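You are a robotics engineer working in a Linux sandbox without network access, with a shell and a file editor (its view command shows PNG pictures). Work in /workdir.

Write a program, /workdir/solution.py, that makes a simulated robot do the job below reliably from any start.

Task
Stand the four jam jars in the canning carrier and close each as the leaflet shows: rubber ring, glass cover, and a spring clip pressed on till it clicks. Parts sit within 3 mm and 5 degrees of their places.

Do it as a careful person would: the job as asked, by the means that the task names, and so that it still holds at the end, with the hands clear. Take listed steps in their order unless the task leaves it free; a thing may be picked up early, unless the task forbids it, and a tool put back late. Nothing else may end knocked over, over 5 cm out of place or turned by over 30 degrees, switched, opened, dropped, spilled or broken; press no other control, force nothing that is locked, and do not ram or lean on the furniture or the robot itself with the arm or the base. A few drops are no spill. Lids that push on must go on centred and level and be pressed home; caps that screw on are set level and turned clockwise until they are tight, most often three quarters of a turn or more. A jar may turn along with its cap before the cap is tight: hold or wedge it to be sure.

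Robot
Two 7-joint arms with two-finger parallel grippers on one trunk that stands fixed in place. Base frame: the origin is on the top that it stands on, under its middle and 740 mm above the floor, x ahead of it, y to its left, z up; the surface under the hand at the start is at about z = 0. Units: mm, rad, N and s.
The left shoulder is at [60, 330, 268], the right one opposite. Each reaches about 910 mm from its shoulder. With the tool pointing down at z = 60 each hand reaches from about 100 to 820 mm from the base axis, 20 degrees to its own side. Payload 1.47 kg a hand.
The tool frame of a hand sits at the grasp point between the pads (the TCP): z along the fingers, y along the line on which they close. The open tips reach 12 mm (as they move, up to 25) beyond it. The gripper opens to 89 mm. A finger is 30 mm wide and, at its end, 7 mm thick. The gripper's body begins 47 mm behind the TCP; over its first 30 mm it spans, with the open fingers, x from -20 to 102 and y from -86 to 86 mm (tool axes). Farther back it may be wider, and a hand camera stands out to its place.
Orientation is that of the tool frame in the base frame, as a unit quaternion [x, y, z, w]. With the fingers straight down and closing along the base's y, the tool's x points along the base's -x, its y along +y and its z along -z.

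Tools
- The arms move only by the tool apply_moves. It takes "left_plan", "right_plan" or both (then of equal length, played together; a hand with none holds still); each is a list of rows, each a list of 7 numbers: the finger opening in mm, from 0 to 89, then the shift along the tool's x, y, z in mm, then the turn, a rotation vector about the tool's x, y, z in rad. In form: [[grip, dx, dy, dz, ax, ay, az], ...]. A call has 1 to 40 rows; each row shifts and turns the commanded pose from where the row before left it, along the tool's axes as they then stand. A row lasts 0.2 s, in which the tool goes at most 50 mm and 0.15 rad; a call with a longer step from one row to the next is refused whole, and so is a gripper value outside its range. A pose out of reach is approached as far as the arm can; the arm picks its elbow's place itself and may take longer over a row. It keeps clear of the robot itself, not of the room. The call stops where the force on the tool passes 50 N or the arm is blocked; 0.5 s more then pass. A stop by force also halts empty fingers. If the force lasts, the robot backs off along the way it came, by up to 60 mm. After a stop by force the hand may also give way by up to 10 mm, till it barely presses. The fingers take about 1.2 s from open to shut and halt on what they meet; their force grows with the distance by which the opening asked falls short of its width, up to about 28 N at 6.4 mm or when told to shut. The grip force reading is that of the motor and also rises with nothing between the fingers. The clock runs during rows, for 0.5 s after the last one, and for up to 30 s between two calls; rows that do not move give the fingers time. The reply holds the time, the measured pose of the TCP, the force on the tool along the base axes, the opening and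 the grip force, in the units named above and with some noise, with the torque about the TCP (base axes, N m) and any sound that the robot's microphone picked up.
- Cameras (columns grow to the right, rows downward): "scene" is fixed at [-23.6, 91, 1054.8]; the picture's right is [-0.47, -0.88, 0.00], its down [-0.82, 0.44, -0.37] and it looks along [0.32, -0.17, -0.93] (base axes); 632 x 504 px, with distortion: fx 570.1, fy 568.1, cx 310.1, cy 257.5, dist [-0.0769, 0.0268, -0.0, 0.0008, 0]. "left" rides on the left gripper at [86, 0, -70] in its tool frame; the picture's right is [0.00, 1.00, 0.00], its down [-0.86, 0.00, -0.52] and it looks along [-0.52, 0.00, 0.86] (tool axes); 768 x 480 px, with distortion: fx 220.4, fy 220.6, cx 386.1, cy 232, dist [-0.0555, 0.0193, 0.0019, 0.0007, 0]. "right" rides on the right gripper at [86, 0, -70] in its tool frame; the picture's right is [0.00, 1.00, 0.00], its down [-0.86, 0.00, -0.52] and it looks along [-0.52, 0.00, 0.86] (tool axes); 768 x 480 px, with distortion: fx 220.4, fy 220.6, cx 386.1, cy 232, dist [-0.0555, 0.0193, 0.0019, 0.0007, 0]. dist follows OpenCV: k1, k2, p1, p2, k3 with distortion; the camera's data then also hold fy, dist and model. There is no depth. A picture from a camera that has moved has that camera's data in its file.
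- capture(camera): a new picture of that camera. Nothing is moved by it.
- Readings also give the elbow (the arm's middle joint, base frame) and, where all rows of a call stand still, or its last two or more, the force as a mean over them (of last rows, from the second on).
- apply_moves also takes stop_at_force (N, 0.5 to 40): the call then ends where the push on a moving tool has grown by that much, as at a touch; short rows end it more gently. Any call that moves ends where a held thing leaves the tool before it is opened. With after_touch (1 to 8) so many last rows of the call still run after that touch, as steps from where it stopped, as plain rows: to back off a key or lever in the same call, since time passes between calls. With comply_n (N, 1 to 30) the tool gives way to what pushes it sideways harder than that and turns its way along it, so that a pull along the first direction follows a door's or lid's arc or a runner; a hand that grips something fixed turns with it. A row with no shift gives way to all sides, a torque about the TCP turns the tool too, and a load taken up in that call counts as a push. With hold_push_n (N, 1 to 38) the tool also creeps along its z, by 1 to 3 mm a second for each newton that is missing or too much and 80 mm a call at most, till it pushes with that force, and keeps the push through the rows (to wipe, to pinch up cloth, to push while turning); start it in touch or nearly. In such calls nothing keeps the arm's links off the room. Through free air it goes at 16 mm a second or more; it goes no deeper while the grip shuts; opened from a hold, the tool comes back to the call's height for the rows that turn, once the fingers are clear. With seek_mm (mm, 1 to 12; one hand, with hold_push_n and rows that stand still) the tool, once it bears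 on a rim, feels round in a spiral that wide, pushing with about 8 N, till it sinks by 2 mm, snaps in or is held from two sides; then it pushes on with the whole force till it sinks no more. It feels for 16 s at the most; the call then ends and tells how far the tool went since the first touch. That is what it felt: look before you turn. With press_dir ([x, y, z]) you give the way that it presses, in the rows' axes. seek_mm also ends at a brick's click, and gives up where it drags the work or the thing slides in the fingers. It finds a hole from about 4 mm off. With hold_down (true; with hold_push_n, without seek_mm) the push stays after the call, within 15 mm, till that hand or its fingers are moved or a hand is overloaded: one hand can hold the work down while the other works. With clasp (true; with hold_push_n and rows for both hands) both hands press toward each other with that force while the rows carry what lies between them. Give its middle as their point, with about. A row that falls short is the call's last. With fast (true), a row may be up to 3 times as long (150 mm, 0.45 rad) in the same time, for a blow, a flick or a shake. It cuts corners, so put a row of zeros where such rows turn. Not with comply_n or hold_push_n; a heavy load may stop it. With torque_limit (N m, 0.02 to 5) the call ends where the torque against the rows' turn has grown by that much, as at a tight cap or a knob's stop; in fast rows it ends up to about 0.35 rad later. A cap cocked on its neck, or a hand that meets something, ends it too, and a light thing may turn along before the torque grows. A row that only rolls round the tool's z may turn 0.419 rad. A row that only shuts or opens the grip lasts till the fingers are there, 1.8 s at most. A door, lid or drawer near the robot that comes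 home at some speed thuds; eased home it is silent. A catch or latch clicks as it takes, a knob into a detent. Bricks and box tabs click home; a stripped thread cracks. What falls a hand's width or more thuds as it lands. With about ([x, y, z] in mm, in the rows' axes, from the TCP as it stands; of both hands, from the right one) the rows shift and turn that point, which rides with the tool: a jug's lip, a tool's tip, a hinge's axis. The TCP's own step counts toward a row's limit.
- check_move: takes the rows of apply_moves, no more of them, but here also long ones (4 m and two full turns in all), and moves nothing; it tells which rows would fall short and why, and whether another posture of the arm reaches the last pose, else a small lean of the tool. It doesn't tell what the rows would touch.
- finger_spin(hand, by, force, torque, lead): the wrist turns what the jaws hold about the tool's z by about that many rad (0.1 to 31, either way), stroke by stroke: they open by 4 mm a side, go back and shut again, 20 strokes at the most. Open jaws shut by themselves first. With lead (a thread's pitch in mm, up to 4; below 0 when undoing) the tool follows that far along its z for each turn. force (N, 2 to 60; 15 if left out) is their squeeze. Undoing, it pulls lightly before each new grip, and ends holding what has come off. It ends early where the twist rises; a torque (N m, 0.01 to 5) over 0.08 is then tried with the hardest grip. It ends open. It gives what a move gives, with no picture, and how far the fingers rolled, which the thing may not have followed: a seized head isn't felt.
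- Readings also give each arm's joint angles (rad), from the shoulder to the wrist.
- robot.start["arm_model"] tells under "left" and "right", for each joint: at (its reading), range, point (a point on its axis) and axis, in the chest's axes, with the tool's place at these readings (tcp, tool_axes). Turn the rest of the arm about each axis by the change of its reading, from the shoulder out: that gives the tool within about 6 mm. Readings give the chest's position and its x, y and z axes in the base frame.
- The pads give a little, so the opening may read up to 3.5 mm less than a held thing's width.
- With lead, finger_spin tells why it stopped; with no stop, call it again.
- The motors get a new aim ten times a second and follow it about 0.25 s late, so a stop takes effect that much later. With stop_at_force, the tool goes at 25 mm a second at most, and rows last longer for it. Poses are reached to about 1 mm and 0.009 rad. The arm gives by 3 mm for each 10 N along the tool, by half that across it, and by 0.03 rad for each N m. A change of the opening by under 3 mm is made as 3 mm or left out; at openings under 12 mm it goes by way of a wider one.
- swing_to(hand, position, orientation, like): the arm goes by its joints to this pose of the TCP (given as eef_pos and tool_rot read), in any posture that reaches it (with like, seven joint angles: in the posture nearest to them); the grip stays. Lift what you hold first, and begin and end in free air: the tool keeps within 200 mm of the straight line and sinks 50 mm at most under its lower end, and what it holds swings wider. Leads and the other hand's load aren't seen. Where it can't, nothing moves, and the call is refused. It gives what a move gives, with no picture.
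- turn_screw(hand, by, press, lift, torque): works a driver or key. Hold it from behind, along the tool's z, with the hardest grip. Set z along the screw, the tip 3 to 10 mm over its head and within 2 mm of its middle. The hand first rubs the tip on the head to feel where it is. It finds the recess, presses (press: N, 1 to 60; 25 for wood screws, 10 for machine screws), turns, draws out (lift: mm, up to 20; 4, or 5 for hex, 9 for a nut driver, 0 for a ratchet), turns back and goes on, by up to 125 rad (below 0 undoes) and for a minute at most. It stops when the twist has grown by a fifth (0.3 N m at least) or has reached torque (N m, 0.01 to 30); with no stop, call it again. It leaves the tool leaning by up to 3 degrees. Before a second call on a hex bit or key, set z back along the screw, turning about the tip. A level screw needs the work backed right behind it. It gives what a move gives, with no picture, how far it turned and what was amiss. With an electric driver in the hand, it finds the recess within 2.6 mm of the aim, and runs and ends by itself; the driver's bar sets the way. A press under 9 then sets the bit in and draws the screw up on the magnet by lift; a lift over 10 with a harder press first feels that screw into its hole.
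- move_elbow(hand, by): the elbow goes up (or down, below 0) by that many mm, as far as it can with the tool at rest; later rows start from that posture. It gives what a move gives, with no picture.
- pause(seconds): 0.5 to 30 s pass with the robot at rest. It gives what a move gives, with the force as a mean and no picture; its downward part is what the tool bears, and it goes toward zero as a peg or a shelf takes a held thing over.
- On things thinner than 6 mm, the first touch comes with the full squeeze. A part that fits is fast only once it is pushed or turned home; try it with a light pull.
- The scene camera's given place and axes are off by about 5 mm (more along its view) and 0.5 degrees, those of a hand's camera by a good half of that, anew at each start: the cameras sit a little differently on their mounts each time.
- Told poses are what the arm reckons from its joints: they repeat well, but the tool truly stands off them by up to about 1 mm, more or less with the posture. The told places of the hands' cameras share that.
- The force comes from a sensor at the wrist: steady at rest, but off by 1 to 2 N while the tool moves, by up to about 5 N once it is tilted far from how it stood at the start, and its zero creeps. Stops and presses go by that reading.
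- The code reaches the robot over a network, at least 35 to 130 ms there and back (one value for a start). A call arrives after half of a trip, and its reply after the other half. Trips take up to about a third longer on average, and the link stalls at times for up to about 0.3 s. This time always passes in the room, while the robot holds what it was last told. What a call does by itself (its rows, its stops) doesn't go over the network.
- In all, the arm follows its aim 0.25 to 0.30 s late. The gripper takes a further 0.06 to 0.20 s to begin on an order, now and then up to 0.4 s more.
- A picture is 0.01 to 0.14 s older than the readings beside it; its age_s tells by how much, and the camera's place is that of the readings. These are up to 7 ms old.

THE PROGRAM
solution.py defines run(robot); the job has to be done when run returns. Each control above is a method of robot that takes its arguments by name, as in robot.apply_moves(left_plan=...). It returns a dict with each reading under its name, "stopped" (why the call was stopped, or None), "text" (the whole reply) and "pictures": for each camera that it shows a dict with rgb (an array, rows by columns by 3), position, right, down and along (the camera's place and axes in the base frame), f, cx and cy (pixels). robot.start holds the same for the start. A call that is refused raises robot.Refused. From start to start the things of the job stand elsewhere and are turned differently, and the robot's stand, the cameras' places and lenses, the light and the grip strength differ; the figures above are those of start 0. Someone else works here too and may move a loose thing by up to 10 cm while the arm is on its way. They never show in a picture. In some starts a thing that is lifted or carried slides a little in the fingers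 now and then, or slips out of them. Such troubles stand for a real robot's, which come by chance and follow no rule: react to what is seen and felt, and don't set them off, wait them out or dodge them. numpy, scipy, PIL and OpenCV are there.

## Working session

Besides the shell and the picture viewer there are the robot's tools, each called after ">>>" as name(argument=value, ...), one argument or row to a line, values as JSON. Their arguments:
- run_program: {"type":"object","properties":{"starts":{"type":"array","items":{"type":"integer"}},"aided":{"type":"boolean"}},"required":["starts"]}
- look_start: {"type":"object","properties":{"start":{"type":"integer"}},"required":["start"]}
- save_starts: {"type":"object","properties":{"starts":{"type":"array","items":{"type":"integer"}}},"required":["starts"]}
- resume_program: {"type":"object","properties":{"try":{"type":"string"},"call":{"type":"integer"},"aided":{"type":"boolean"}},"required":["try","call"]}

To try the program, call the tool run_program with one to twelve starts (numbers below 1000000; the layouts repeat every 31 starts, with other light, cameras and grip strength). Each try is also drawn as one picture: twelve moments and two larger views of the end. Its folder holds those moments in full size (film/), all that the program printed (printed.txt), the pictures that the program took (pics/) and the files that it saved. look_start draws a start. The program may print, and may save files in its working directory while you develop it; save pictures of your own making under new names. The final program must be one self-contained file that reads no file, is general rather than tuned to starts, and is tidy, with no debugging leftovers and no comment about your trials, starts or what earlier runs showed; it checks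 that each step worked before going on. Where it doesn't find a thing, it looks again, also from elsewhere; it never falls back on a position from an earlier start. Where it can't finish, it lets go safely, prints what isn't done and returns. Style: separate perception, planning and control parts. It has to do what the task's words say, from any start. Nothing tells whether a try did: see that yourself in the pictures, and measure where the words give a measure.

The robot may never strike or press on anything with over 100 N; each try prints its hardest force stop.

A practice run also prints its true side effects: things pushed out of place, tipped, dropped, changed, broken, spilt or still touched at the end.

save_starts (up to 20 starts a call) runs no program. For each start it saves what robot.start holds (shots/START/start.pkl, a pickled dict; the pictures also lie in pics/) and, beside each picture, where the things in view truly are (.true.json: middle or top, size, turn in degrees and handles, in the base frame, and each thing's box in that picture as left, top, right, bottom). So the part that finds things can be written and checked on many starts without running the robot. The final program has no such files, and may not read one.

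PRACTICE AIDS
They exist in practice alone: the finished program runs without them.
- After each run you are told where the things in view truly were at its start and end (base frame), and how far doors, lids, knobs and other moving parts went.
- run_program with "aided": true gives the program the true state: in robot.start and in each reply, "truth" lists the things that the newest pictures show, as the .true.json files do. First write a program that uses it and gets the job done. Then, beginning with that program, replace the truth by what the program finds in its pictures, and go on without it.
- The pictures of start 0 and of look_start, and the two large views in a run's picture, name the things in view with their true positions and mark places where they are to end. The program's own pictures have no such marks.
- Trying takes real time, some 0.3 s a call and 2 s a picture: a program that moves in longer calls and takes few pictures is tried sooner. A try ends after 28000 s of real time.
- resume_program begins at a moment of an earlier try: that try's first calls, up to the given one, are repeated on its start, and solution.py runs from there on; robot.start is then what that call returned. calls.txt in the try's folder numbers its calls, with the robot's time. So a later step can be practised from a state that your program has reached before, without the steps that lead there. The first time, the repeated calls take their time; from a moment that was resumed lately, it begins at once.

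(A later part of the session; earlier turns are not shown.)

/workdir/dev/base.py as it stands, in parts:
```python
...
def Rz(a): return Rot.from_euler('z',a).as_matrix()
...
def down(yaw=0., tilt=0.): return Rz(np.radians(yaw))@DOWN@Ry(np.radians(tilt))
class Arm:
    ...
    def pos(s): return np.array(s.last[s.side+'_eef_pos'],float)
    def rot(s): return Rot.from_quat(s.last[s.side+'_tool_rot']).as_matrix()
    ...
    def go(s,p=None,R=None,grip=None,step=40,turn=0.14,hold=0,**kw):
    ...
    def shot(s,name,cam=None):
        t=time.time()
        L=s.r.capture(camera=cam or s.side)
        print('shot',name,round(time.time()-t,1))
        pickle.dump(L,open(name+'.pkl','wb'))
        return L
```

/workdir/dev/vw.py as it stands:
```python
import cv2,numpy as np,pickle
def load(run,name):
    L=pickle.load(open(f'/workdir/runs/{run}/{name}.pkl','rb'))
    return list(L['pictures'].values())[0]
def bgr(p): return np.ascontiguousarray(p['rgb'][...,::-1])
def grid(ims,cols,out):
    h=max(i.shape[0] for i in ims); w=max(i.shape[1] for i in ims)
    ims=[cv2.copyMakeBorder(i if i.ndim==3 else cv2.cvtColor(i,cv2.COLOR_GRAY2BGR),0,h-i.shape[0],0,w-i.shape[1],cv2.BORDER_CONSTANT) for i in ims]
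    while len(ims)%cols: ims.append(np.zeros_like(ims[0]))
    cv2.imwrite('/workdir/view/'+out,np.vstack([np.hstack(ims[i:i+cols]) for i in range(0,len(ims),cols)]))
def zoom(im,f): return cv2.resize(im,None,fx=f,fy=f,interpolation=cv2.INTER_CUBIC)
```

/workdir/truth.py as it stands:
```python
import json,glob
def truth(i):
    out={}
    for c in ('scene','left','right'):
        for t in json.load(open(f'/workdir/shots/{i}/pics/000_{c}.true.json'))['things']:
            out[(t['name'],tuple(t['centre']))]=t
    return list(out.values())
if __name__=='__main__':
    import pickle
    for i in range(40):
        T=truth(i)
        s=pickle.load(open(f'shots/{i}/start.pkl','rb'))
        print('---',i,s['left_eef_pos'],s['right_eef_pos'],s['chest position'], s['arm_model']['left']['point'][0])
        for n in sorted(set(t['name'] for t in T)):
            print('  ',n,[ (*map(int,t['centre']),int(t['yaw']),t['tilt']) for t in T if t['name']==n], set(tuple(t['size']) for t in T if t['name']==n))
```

View /workdir/view/a.png

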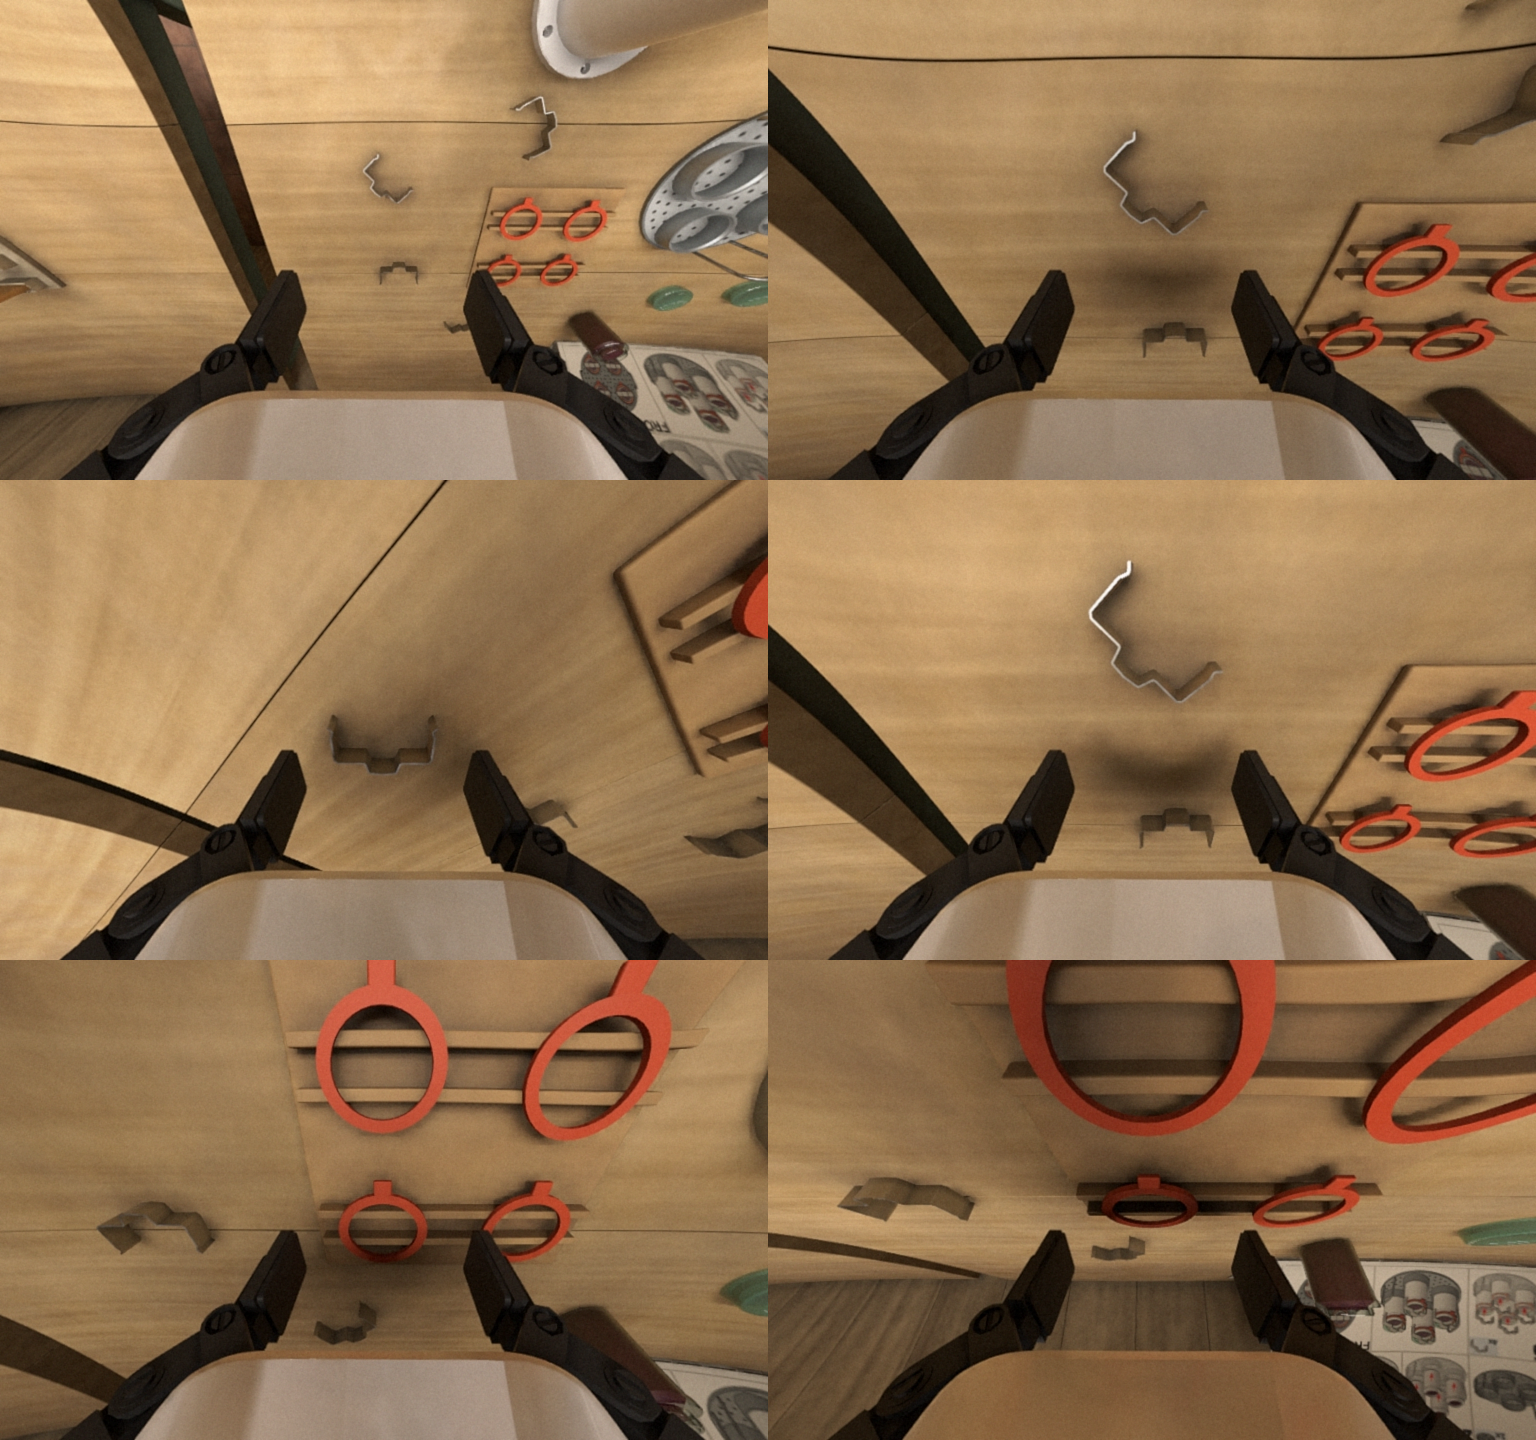

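View /workdir/view/b.png

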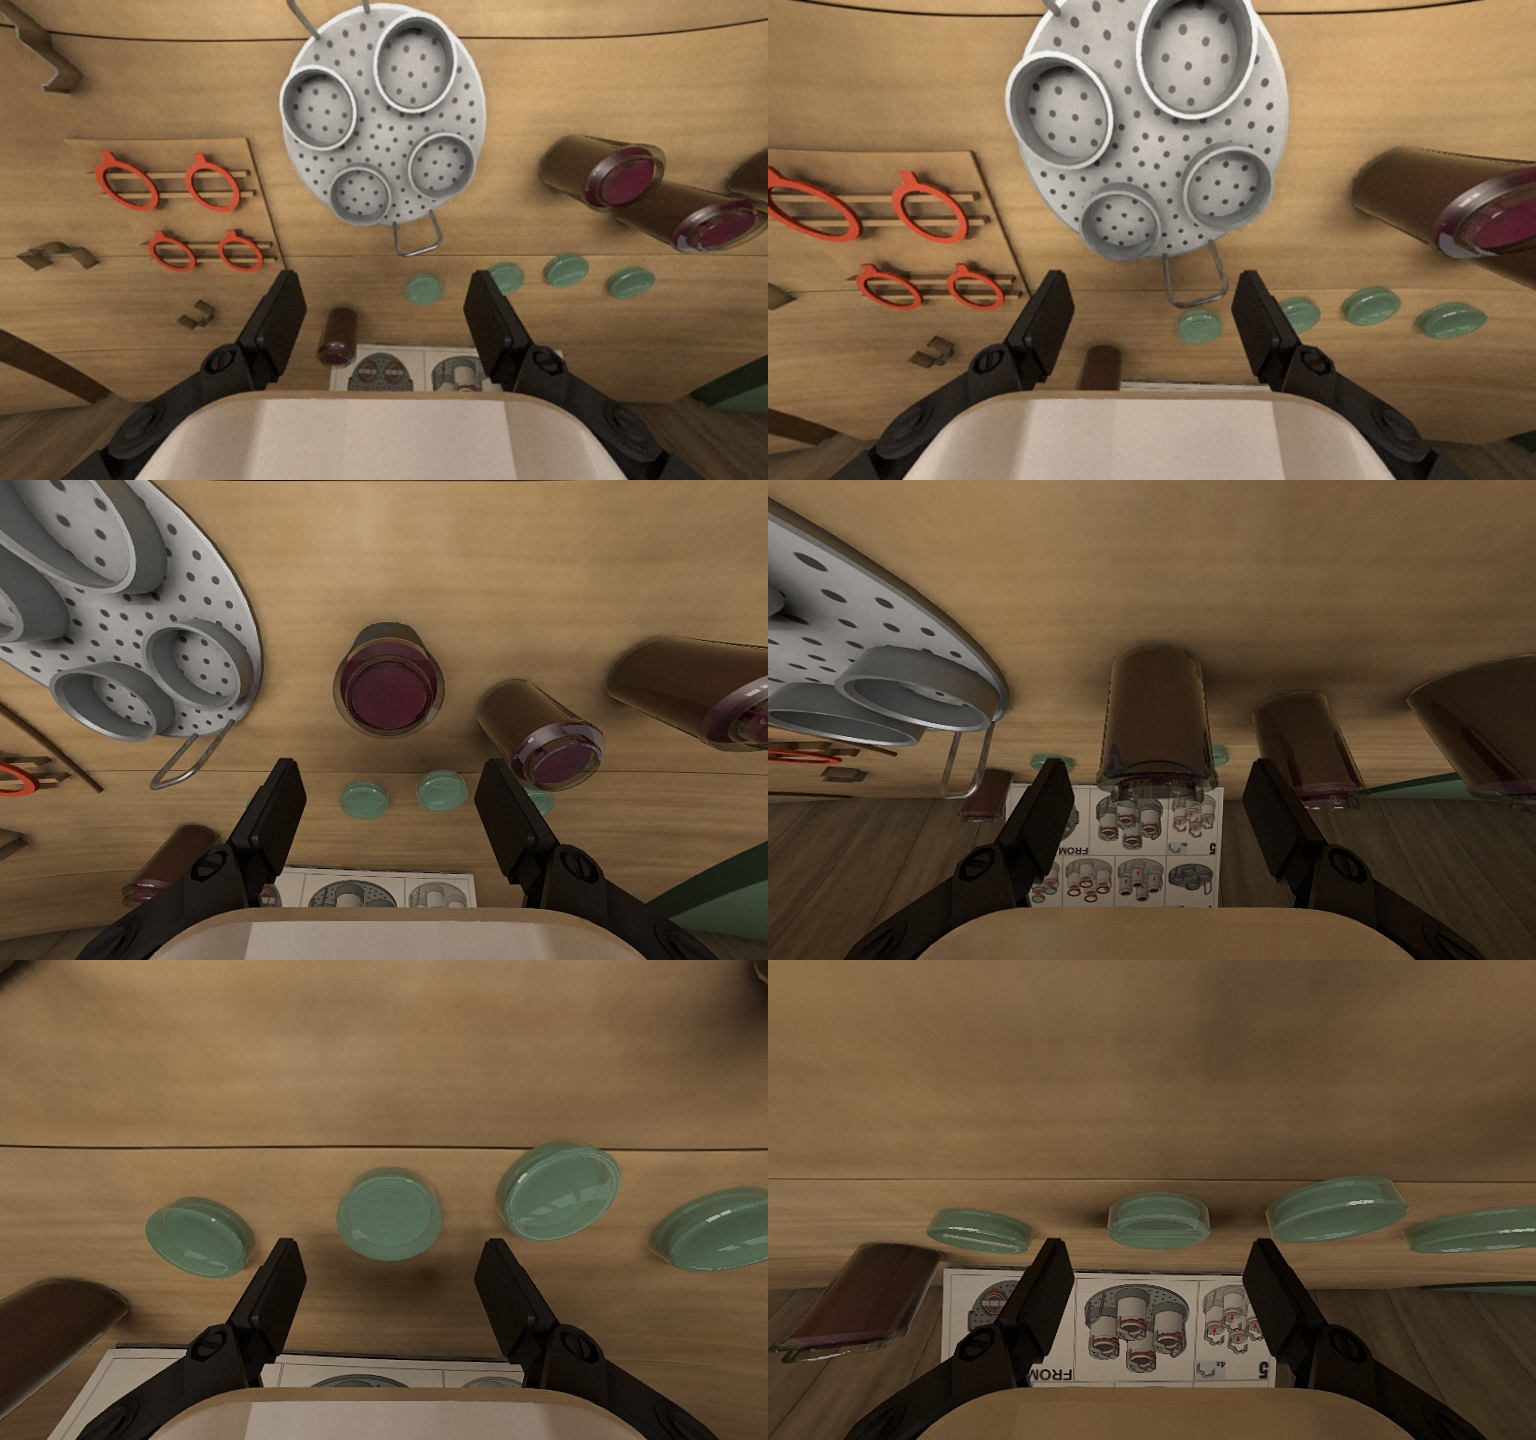

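View /workdir/view/c.png

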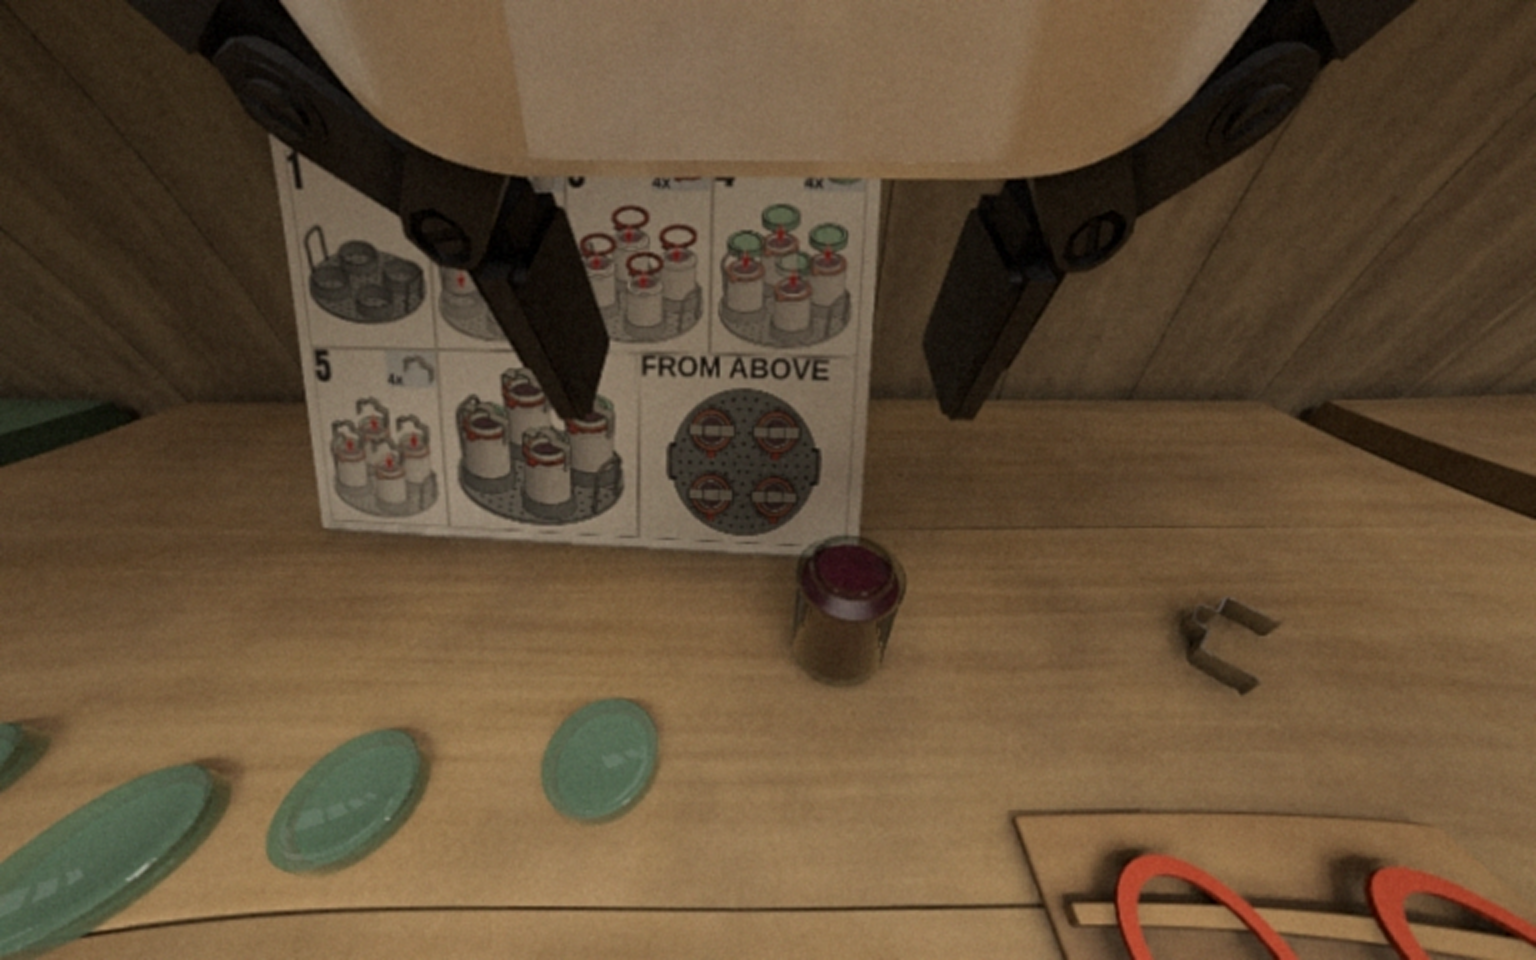

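```bash
cd /workdir/dev; cat >> vw.py <<'E'
from scipy.spatial.transform import Rotation as Rot
class Cam:
    def __init__(s,p,dp=(0,0,0),dr=(0,0,0)):
        s.im=bgr(p); R=np.array([p['right'],p['down'],p['along']],float).T
        R=Rot.from_matrix(R).as_matrix()
        s.R=R@Rot.from_rotvec(dr).as_matrix(); s.o=np.array(p['position'])+R@np.array(dp,float)
        s.f=np.array([p['f'],p.get('fy',p['f'])]); s.c=np.array([p['cx'],p['cy']]); s.d=np.array(p.get('dist',[0]*5),float)
    def proj(s,P):
        q=(np.asarray(P,float)-s.o)@s.R; z=np.maximum(q[...,2],1e-3); x=q[...,0]/z;y=q[...,1]/z
        r2=x*x+y*y;k1,k2,p1,p2,k3=s.d; k=1+k1*r2+k2*r2**2+k3*r2**3
        return np.stack([x*k+2*p1*x*y+p2*(r2+2*x*x),y*k+p1*(r2+2*y*y)+2*p2*x*y],-1)*s.f+s.c
    def ray(s,uv):
        K=np.array([[s.f[0],0,s.c[0]],[0,s.f[1],s.c[1]],[0,0,1]])
        n=cv2.undistortPointsIter(np.asarray(uv,float).reshape(-1,1,2),K,s.d,None,None,(3,50,1e-9)).reshape(-1,2)
        return np.c_[n,np.ones(len(n))]@s.R.T
    def onz(s,uv,z):
        r=s.ray(uv); return s.o+r*((z-s.o[2])/r[:,2])[:,None]
    def ortho(s,c,z,half,res,yaw=0):
        g=np.arange(-half,half+1e-6,res); X,Y=np.meshgrid(g,-g); a=np.radians(yaw)
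        P=np.stack([c[0]+X*np.cos(a)-Y*np.sin(a),c[1]+X*np.sin(a)+Y*np.cos(a),np.full_like(X,z)],-1)
        uv=s.proj(P).astype(np.float32)
        return cv2.remap(s.im,uv[...,0],uv[...,1],cv2.INTER_CUBIC)
def ticks(im,half,res,step=10):
    im=im.copy()
    for v in np.arange(-(half//step)*step,half+1,step):
        k=int(round((v+half)/res)); 
        cv2.line(im,(k,0),(k,8),(0,255,0),1); cv2.line(im,(0,k),(8,k),(0,255,0),1)
        cv2.putText(im,str(int(v)),(k-8,20),0,0.35,(0,255,0)); cv2.putText(im,str(int(-v)),(10,k+4),0,0.35,(0,255,0))
    return im
E
python3 -c "
from vw import *
r='003_start0'
c=Cam(load(r,'k0'))
a=ticks(c.ortho((243,-74),4,110,0.25,-159),110,0.25)
c=Cam(load(r,'c3'))
b=ticks(c.ortho((232,-527),14,44,0.1,44),44,0.1,5)
grid([a,b],2,'a.png')
"
```

```text
(no output)
```

View /workdir/view/a.png

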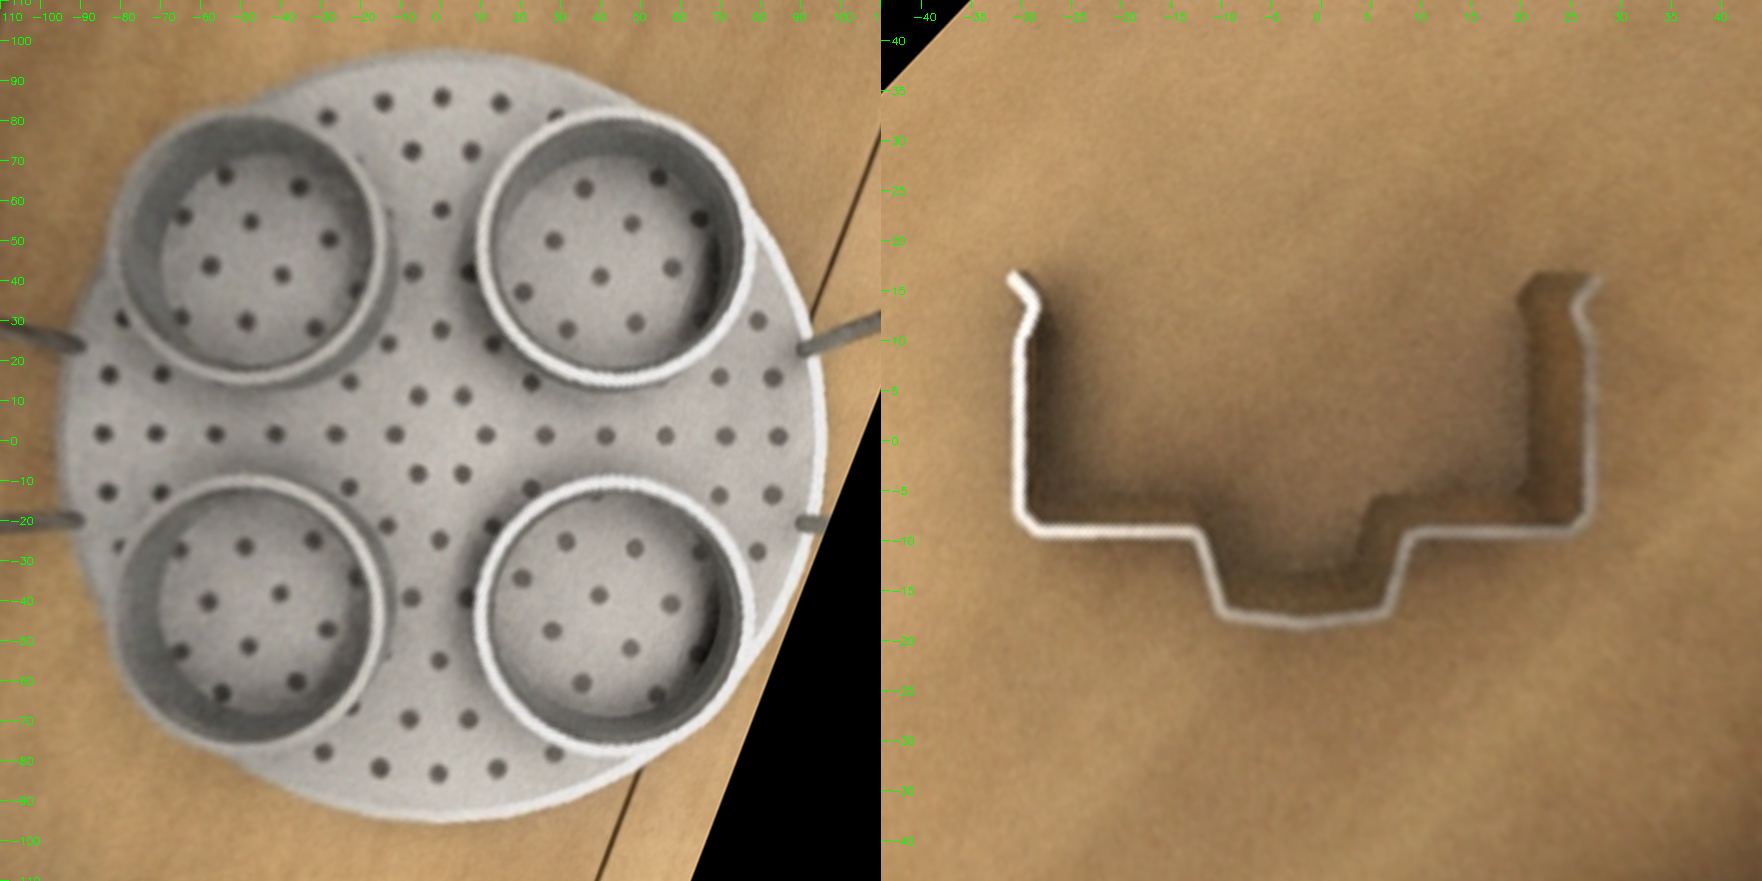

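```bash
cd /workdir/dev; cat > kin0.py <<'E'
import numpy as np,pickle
from scipy.spatial.transform import Rotation as Rot
np.set_printoptions(precision=3,suppress=True,linewidth=160)
s=pickle.load(open('/workdir/shots/0/start.pkl','rb'))
def zero(m):
    P=np.array(m['point']);A=np.array(m['axis']);A/=np.linalg.norm(A,axis=1)[:,None]
    R=np.eye(3);t=np.zeros(3);P0=[];A0=[]
    for i in range(7):
        P0.append(R@P[i]+t);A0.append(R@A[i])
        Ri=Rot.from_rotvec(A[i]*(-m['at'][i])).as_matrix()
        t=R@(P[i]-Ri@P[i])+t;R=R@Ri
    return np.array(P0),np.array(A0),R@m['tcp']+t,R@np.array(m['tool_axes']).T
for k in (0,16):
  s=pickle.load(open(f'/workdir/shots/{k}/start.pkl','rb'))
  for h in('left','right'):
    P,A,p,R=zero(s['arm_model'][h]);print(h);print(np.c_[P,A]);print(p,R.ravel())
for k in range(0,40,3):
  s=pickle.load(open(f'/workdir/shots/{k}/start.pkl','rb'));print(k,s['left_joint angles'],s['right_joint angles'])
E
python3 kin0.py
```

```text
left
[[ 60.    330.      0.      0.      0.     -1.   ]
 [ 60.    330.      0.     -0.      1.      0.   ]
 [ 60.016 329.969 292.981  -0.      0.     -1.   ]
 [112.478 329.977 293.047  -0.      1.      0.   ]
 [ 34.913 330.002 635.581   0.      0.     -1.   ]
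 [ 34.913 330.002 635.581   0.      1.      0.   ]
 [-41.064 329.97  732.627   0.      0.     -1.   ]]
[-41.063 329.985 882.427] [-1. -0. -0.  0. -1. -0. -0. -0.  1.]
right
[[  60.    -330.       0.       0.       0.       1.   ]
 [  60.    -330.       0.       0.       1.       0.   ]
 [  60.024 -330.021  293.031    0.       0.       1.   ]
 [ 112.504 -330.023  293.071    0.       1.      -0.   ]
 [  35.03  -329.975  635.682    0.       0.       1.   ]
 [  35.03  -329.975  635.682    0.       1.      -0.   ]
 [ -40.885 -329.902  732.67     0.       0.       1.   ]]
[ -40.864 -329.836  882.471] [-1. -0.  0.  0. -1.  0.  0.  0.  1.]
left
[[ 60.    330.      0.      0.      0.     -1.   ]
 [ 60.    330.      0.      0.      1.      0.   ]
 [ 60.018 330.042 293.028  -0.      0.     -1.   ]
 [112.555 329.978 293.033   0.      1.     -0.   ]
 [ 35.116 330.073 635.518  -0.     -0.     -1.   ]
 [ 35.116 330.073 635.518  -0.      1.     -0.   ]
 [-40.834 330.033 732.528  -0.     -0.     -1.   ]]
[-40.795 330.058 882.328] [-1.  0.  0. -0. -1.  0.  0.  0.  1.]
right
[[  60.    -330.       0.       0.       0.       1.   ]
 [  60.    -330.       0.      -0.       1.       0.   ]
 [  60.021 -330.043  293.077    0.       0.       1.   ]
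 [ 112.452 -330.05   293.023    0.       1.      -0.   ]
 [  34.913 -330.017  635.533   -0.      -0.       1.   ]
 [  34.913 -330.017  635.533    0.       1.      -0.   ]
 [ -41.064 -330.022  732.519   -0.       0.       1.   ]]
[ -41.031 -329.997  882.319] [-1.  0. -0. -0. -1.  0. -0.  0.  1.]
0 [0.653, -0.375, -0.288, 2.288, -0.11, 1.218, -2.719] [1.08, -0.463, -0.421, 2.173, -0.187, 1.4, -2.409]
3 [1.4, -0.923, -0.728, 2.166, -0.567, 1.726, -2.335] [-0.042, 0.321, 0.677, 1.6, -0.208, 1.293, -2.473]
6 [0.567, -0.126, 0.152, 1.951, 0.019, 1.314, -2.428] [1.239, -0.88, -0.717, 2.299, -0.534, 1.58, -2.416]
9 [0.843, 0.113, 0.04, 1.653, -0.005, 1.375, -2.257] [-0.958, -0.403, 0.321, 2.281, 0.131, 1.248, 2.438]
12 [1.075, -0.503, -0.421, 2.168, -0.199, 1.44, -2.414] [1.546, -0.805, -0.983, 2.19, -0.646, 1.494, -2.346]
15 [1.025, -0.764, -0.745, 2.231, -0.485, 1.532, -2.683] [0.663, -0.194, 0.021, 1.967, 0.003, 1.368, -2.459]
18 [0.494, 0.0, 0.079, 2.002, 0.0, 1.14, -2.569] [1.271, -0.78, -0.735, 2.241, -0.489, 1.536, -2.424]
21 [-0.649, -0.45, 0.372, 2.159, 0.162, 1.407, 2.803] [1.401, -0.133, -0.623, 1.962, -0.08, 1.288, -2.337]
24 [1.253, -0.855, -0.864, 2.19, -0.618, 1.59, -2.553] [0.709, -0.223, -0.037, 1.993, -0.009, 1.374, -2.466]
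27 [-1.138, -0.155, 0.812, 1.946, 0.115, 1.306, 2.78] [0.368, 0.093, 0.29, 1.82, -0.028, 1.234, -2.477]
30 [0.681, -0.248, -0.25, 2.201, -0.066, 1.182, -2.679] [1.445, -0.394, -0.881, 2.119, -0.314, 1.295, -2.45]
33 [-0.459, -0.251, 0.103, 2.154, 0.028, 1.239, 2.773] [0.351, 0.304, 0.347, 1.595, -0.106, 1.262, -2.424]
36 [1.073, -0.485, -0.421, 2.197, -0.194, 1.396, -2.412] [0.979, -0.408, -0.339, 2.197, -0.136, 1.333, -2.443]
39 [1.14, -0.67, -0.468, 2.197, -0.284, 1.559, -2.377] [1.824, -0.611, -1.576, 1.946, -0.646, 1.264, -2.67]
```

```bash
cd /workdir/dev; cat >> base.py <<'E'
def rodr(a,q):
    K=np.array([[0,-a[2],a[1]],[a[2],0,-a[0]],[-a[1],a[0],0]]); return np.eye(3)+np.sin(q)*K+(1-np.cos(q))*K@K
class Kin:
    def __init__(s,start,side):
        m=start['arm_model'][side]; s.at=np.array(m['at']); s.rng=np.array(m['range'])
        c=np.array(start['chest position'])
        s.P=np.array(m['point'])+c; A=np.array(m['axis']); s.A=A/np.linalg.norm(A,axis=1)[:,None]
        s.p=np.array(m['tcp'])+c; s.R=Rot.from_matrix(np.array(m['tool_axes']).T).as_matrix()
        s.sg=np.sign(s.A[0,2])
    def fk(s,q):
        R=np.eye(3);t=np.zeros(3);P=[];A=[]
        for i in range(7):
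            P.append(R@s.P[i]+t);A.append(R@s.A[i])
            Ri=rodr(s.A[i],q[i]-s.at[i]); t=R@(s.P[i]-Ri@s.P[i])+t;R=R@Ri
        return R@s.p+t,R@s.R,np.array(P),np.array(A)
    def ik(s,p,R,q=None,free=(0,1,3,4,5,6)):
        free=list(free)
        if q is None:
            w=p-247*R[:,2]; az=np.arctan2(w[1]-s.P[0,1],w[0]-s.P[0,0])
            q=np.array([s.sg*az,0.2,0,1.8,0,np.pi-2.0,0])
            R0=s.fk(q)[1]; M=R0.T@R; q[6]=s.sg*np.arctan2(M[1,0]-M[0,1],M[0,0]+M[1,1])
        q=np.array(q,float)
        for it in range(60):
            pc,Rc,P,A=s.fk(q); e=np.r_[p-pc,200*Rot.from_matrix(R@Rc.T).as_rotvec()]
            if np.abs(e).max()<0.05: break
            J=np.r_[np.cross(A,pc-P).T,200*A.T][:,free]
            d=J.T@np.linalg.solve(J@J.T+25*np.eye(6),e); q[free]+=d*min(1,0.4/np.abs(d).max())
        else: return None
        q=(q-s.rng[:,0])%(2*np.pi)+s.rng[:,0]
        return q if (q<=s.rng[:,1]).all() else None
def _swing(s,p,R,q=None):
    if not hasattr(s,'k'): s.k=Kin(s.r.start if 'arm_model' in s.r.start else pickle.load(open('/workdir/shots/0/start.pkl','rb')),s.side)
    p=np.array(p,float); q=s.k.ik(p,R) if q is None else q; t=time.time()
    kw={} if q is None else dict(like=[float(v) for v in q])
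    try: L=s.last=s.r.swing_to(hand=s.side,position=p.tolist(),orientation=Rot.from_matrix(R).as_quat().tolist(),**kw)
    except s.r.Refused as e: print('refused',p,q,e); return None
    print(s.side,'swing',np.round(p,1),'->',s.pos(),'dR',round(Rot.from_matrix(R.T@s.rot()).magnitude(),4),'q',None if q is None else np.round(q,2),L[s.side+'_joint angles'],'stop',L['stopped'],'t',L['t'],'wall',round(time.time()-t,1))
    s.p=p;s.R=R;return L
Arm.swing=_swing
def _shot(s,name,cam=None):
    L=s.r.capture(camera=cam or s.side); L=dict(L); L['state']={k:v for k,v in s.last.items() if k!='pictures'}
    pickle.dump(L,open(name+'.pkl','wb')); return L
Arm.shot=_shot
def _look(s,name,target,yaw,h,tilt=0,off=25):
    "camera h above the target, which lies off mm in front of the camera's foot"
    R=down(yaw,tilt); cam=np.array(target,float)+[0,0,h]-off*Rz(np.radians(yaw))[:,0]
    if s.swing(cam-R@[86,0,-70],R) is not None:
        s.last=s.r.pause(seconds=0.5); s.shot(name)
Arm.look=_look
E
cat > ex2.py <<'E'
def run(robot):
    Lh=Arm(robot,'left'); Rh=Arm(robot,'right')
    Lh.swing([330,450,300],down(180))
    print(Lh.last['text'])
    K=(243,-74,0)
    for i,(yaw,h,tilt,off) in enumerate([(0,250,0,50),(90,250,0,50),(180,250,0,50),(270,250,0,50),(180,200,0,60),(180,330,0,50),(180,230,25,0),(135,220,-20,130)]):
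        Rh.look(f'kr{i}',K,yaw,h,tilt,off)
    Rh.swing([370,-345,200],down(180))
    for i,(yaw,h,tilt,off) in enumerate([(180,120,0,20),(90,120,0,20),(270,120,0,20),(180,110,0,90)]):
        Rh.look(f'r{i}',(370,-345,18),yaw,h,tilt,off)
    Rh.swing([370,-445,200],down(180))
    for i,(yaw,h,tilt,off) in enumerate([(180,110,0,10),(90,110,0,10),(224,110,0,30),(134,110,0,90)]):
        Rh.look(f'c{i}',(232,-527,14),yaw,h,tilt,off)
    Rh.swing([330,-450,300],down(180))
    for i,(yaw,h,tilt,off) in enumerate([(0,250,0,50),(90,250,0,50),(180,250,0,50),(270,250,0,50),(180,200,0,60),(180,330,0,50),(180,230,25,0),(225,220,-20,130)]):
        Lh.look(f'kl{i}',K,yaw,h,tilt,off)
    for i,(yaw,h,tilt,off) in enumerate([(180,120,0,10),(90,120,0,10),(270,120,0,30),(180,110,0,90)]):
        Lh.look(f'j{i}',(265,118,75),yaw,h,tilt,off)
    Lh.go(Lh.p+[0,0,30])
    Lh.swing([420,-19,150],down(90))
    for i,(yaw,h,tilt,off) in enumerate([(90,110,0,10),(90,110,0,90)]):
        Lh.look(f'v{i}',(445,-19,12),yaw,h,tilt,off)
    Lh.go(Lh.p+[0,0,150])
    for g in (89,70,55,40,20,0):
        Lh.go(grip=g,hold=2); Lh.shot(f'g{g}')
E
cat base.py ex2.py > ../solution.py
```

```text
(no output)
```

>>> run_program(
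  starts=[0],
  aided=true,
)

```text
start 0: the program ran to its end; ended at 129 s after 109 calls; force stops 0; side effects: none; picture: runs/004_start0/film.png
truly, at the start (base frame, mm): canning carrier middle [243.0, -74.0, 33.0], turned -159.0 degrees; fresh jam jar middle [265.0, 118.0, 38.0], turned 5.0 degrees; rubber sealing ring middle [283.0, -255.0, 17.0], turned -89.0 degrees; glass cover middle [437.0, 281.0, 6.0], turned -44.0 degrees; fresh jam jar middle [274.0, 322.0, 38.0], turned -41.0 degrees; rubber sealing ring middle [280.0, -345.0, 17.0], turned -90.0 degrees; glass cover middle [427.0, 92.0, 6.0], turned 97.0 degrees; fresh jam jar middle [309.0, 222.0, 38.0], turned -119.0 degrees; rubber sealing ring middle [370.0, -255.0, 17.0], turned -90.0 degrees; glass cover middle [413.0, 176.0, 6.0], turned -179.0 degrees; fresh jam jar middle [511.0, -142.0, 38.0], turned 75.0 degrees; rubber sealing ring middle [370.0, -345.0, 17.0], turned -90.0 degrees; glass cover middle [445.0, -19.0, 6.0], turned -130.0 degrees; spring clip middle [232.0, -527.0, 7.0], turned 44.0 degrees; spring clip middle [168.0, -359.0, 7.0], turned -150.0 degrees; spring clip middle [508.0, -380.0, 7.0], turned 129.0 degrees
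truly, at the end (base frame, mm): canning carrier middle [243.0, -74.0, 33.0], turned -159.0 degrees; fresh jam jar middle [263.0, 63.0, 38.0], turned 7.0 degrees; rubber sealing ring middle [283.0, -255.0, 17.0], turned -89.0 degrees; glass cover middle [437.0, 281.0, 6.0], turned -44.0 degrees; fresh jam jar middle [274.0, 322.0, 38.0], turned -41.0 degrees; rubber sealing ring middle [280.0, -345.0, 17.0], turned -90.0 degrees; glass cover middle [427.0, 92.0, 6.0], turned 97.0 degrees; fresh jam jar middle [309.0, 222.0, 38.0], turned -119.0 degrees; rubber sealing ring middle [370.0, -255.0, 17.0], turned -90.0 degrees; glass cover middle [413.0, 176.0, 6.0], turned -179.0 degrees; fresh jam jar middle [511.0, -142.0, 38.0], turned 75.0 degrees; rubber sealing ring middle [370.0, -345.0, 17.0], turned -90.0 degrees; glass cover middle [445.0, -19.0, 6.0], turned -130.0 degrees; spring clip middle [232.0, -527.0, 7.0], turned 44.0 degrees; spring clip middle [168.0, -359.0, 7.0], turned -150.0 degrees; spring clip middle [508.0, -380.0, 7.0], turned 129.0 degrees
9, -0.023, 0.229, 2.417, -0.63, 0.78, 1.885] stop None t 91.0 wall 1.2
left swing [260.9 -56.1 183.6] -> [260.7 -56.5 184.3] dR 0.0043 q [ 0.94 -0.09  0.    2.32  0.44  0.91  1.46] [0.984, -0.096, -0.04, 2.32, 0.44, 0.908, 1.461] stop None t 94.1 wall 2.1
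left swing [189. 118. 125.] -> [189.  118.1 125.2] dR 0.0072 q [ 1.02 -0.67  0.    2.93 -0.    0.88  1.02] [0.984, -0.675, 0.047, 2.934, 0.033, 0.88, 0.995] stop None t 96.6 wall 1.6
left swing [265. 194. 125.] -> [264.9 194.6 125.5] dR 0.0028 q [ 0.59 -0.68  0.    2.94 -0.    0.89 -0.99] [0.59, -0.684, -0.009, 2.937, -0.005, 0.892, -0.984] stop None t 100.7 wall 2.6
left swing [265.  62. 125.] -> [265.1  62.2 124.9] dR 0.0035 q [ 0.92 -0.29  0.    2.66 -0.    0.77  2.49] [0.864, -0.284, 0.054, 2.656, 0.021, 0.773, 2.473] stop None t 106.4 wall 4.5
left swing [269. 118. 115.] -> [268.9 117.7 114.4] dR 0.0072 q [ 0.79 -0.41  0.    2.8  -0.    0.76  0.79] [0.78, -0.41, 0.016, 2.796, 0.003, 0.759, 0.789] stop None t 110.1 wall 3.0
left go [269. 118. 145.] -> [269.1 118.  145.2] dR 0.0 F [-0.1, 0.0, -0.3] w 88.8 0.0 stop None t 112.0 wall 1.0 []
left swing [420. -19. 150.] -> [420.3 -19.3 150.3] dR 0.0047 q [ 0.77  0.19  0.    2.04 -0.    0.91 -0.8 ] [0.754, 0.195, 0.017, 2.033, -0.003, 0.916, -0.796] stop None t 114.5 wall 2.3
left swing [445.  57.  52.] -> [445.1  57.   51.3] dR 0.0053 q [ 0.62  0.29  0.    2.23  0.    0.62 -0.95] [0.639, 0.295, -0.023, 2.231, 0.012, 0.62, -0.96] stop None t 115.6 wall 0.9
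left swing [445. -23.  52.] -> [445.3 -23.5  52. ] dR 0.0047 q [ 0.74  0.42  0.    2.03  0.    0.69 -0.83] [0.726, 0.426, 0.017, 2.023, -0.012, 0.696, -0.82] stop None t 117.7 wall 1.3
left go [445. -23. 202.] -> [444.  -22.8 201.8] dR 0.0014 F [-0.3, 0.3, -0.4] w 88.8 0.0 stop None t 120.1 wall 1.7 []
left go [445. -23. 202.] -> [444.8 -23.4 202.3] dR 0.0024 F [-0.2, -0.1, -0.3] w 88.8 0.1 stop None t 121.3 wall 1.5 []
left go [445. -23. 202.] -> [444.8 -23.4 202.3] dR 0.0024 F [-0.2, 0.0, -0.3] w 70.0 0.2 stop None t 122.9 wall 1.5 []
left go [445. -23. 202.] -> [444.8 -23.4 202.2] dR 0.0032 F [-0.1, 0.0, -0.3] w 54.8 0.1 stop None t 124.5 wall 2.5 []
left go [445. -23. 202.] -> [444.8 -23.4 202.2] dR 0.0024 F [-0.2, -0.1, -0.2] w 40.0 0.1 stop None t 126.2 wall 2.3 []
left go [445. -23. 202.] -> [444.8 -23.4 202.1] dR 0.0024 F [-0.1, 0.0, -0.2] w 20.0 0.0 stop None t 127.8 wall 1.3 []
left go [445. -23. 202.] -> [444.8 -23.4 202.1] dR 0.0024 F [-0.2, 0.0, -0.4] w 0.0 22.3 stop None t 129.4 wall 1.7 []
```

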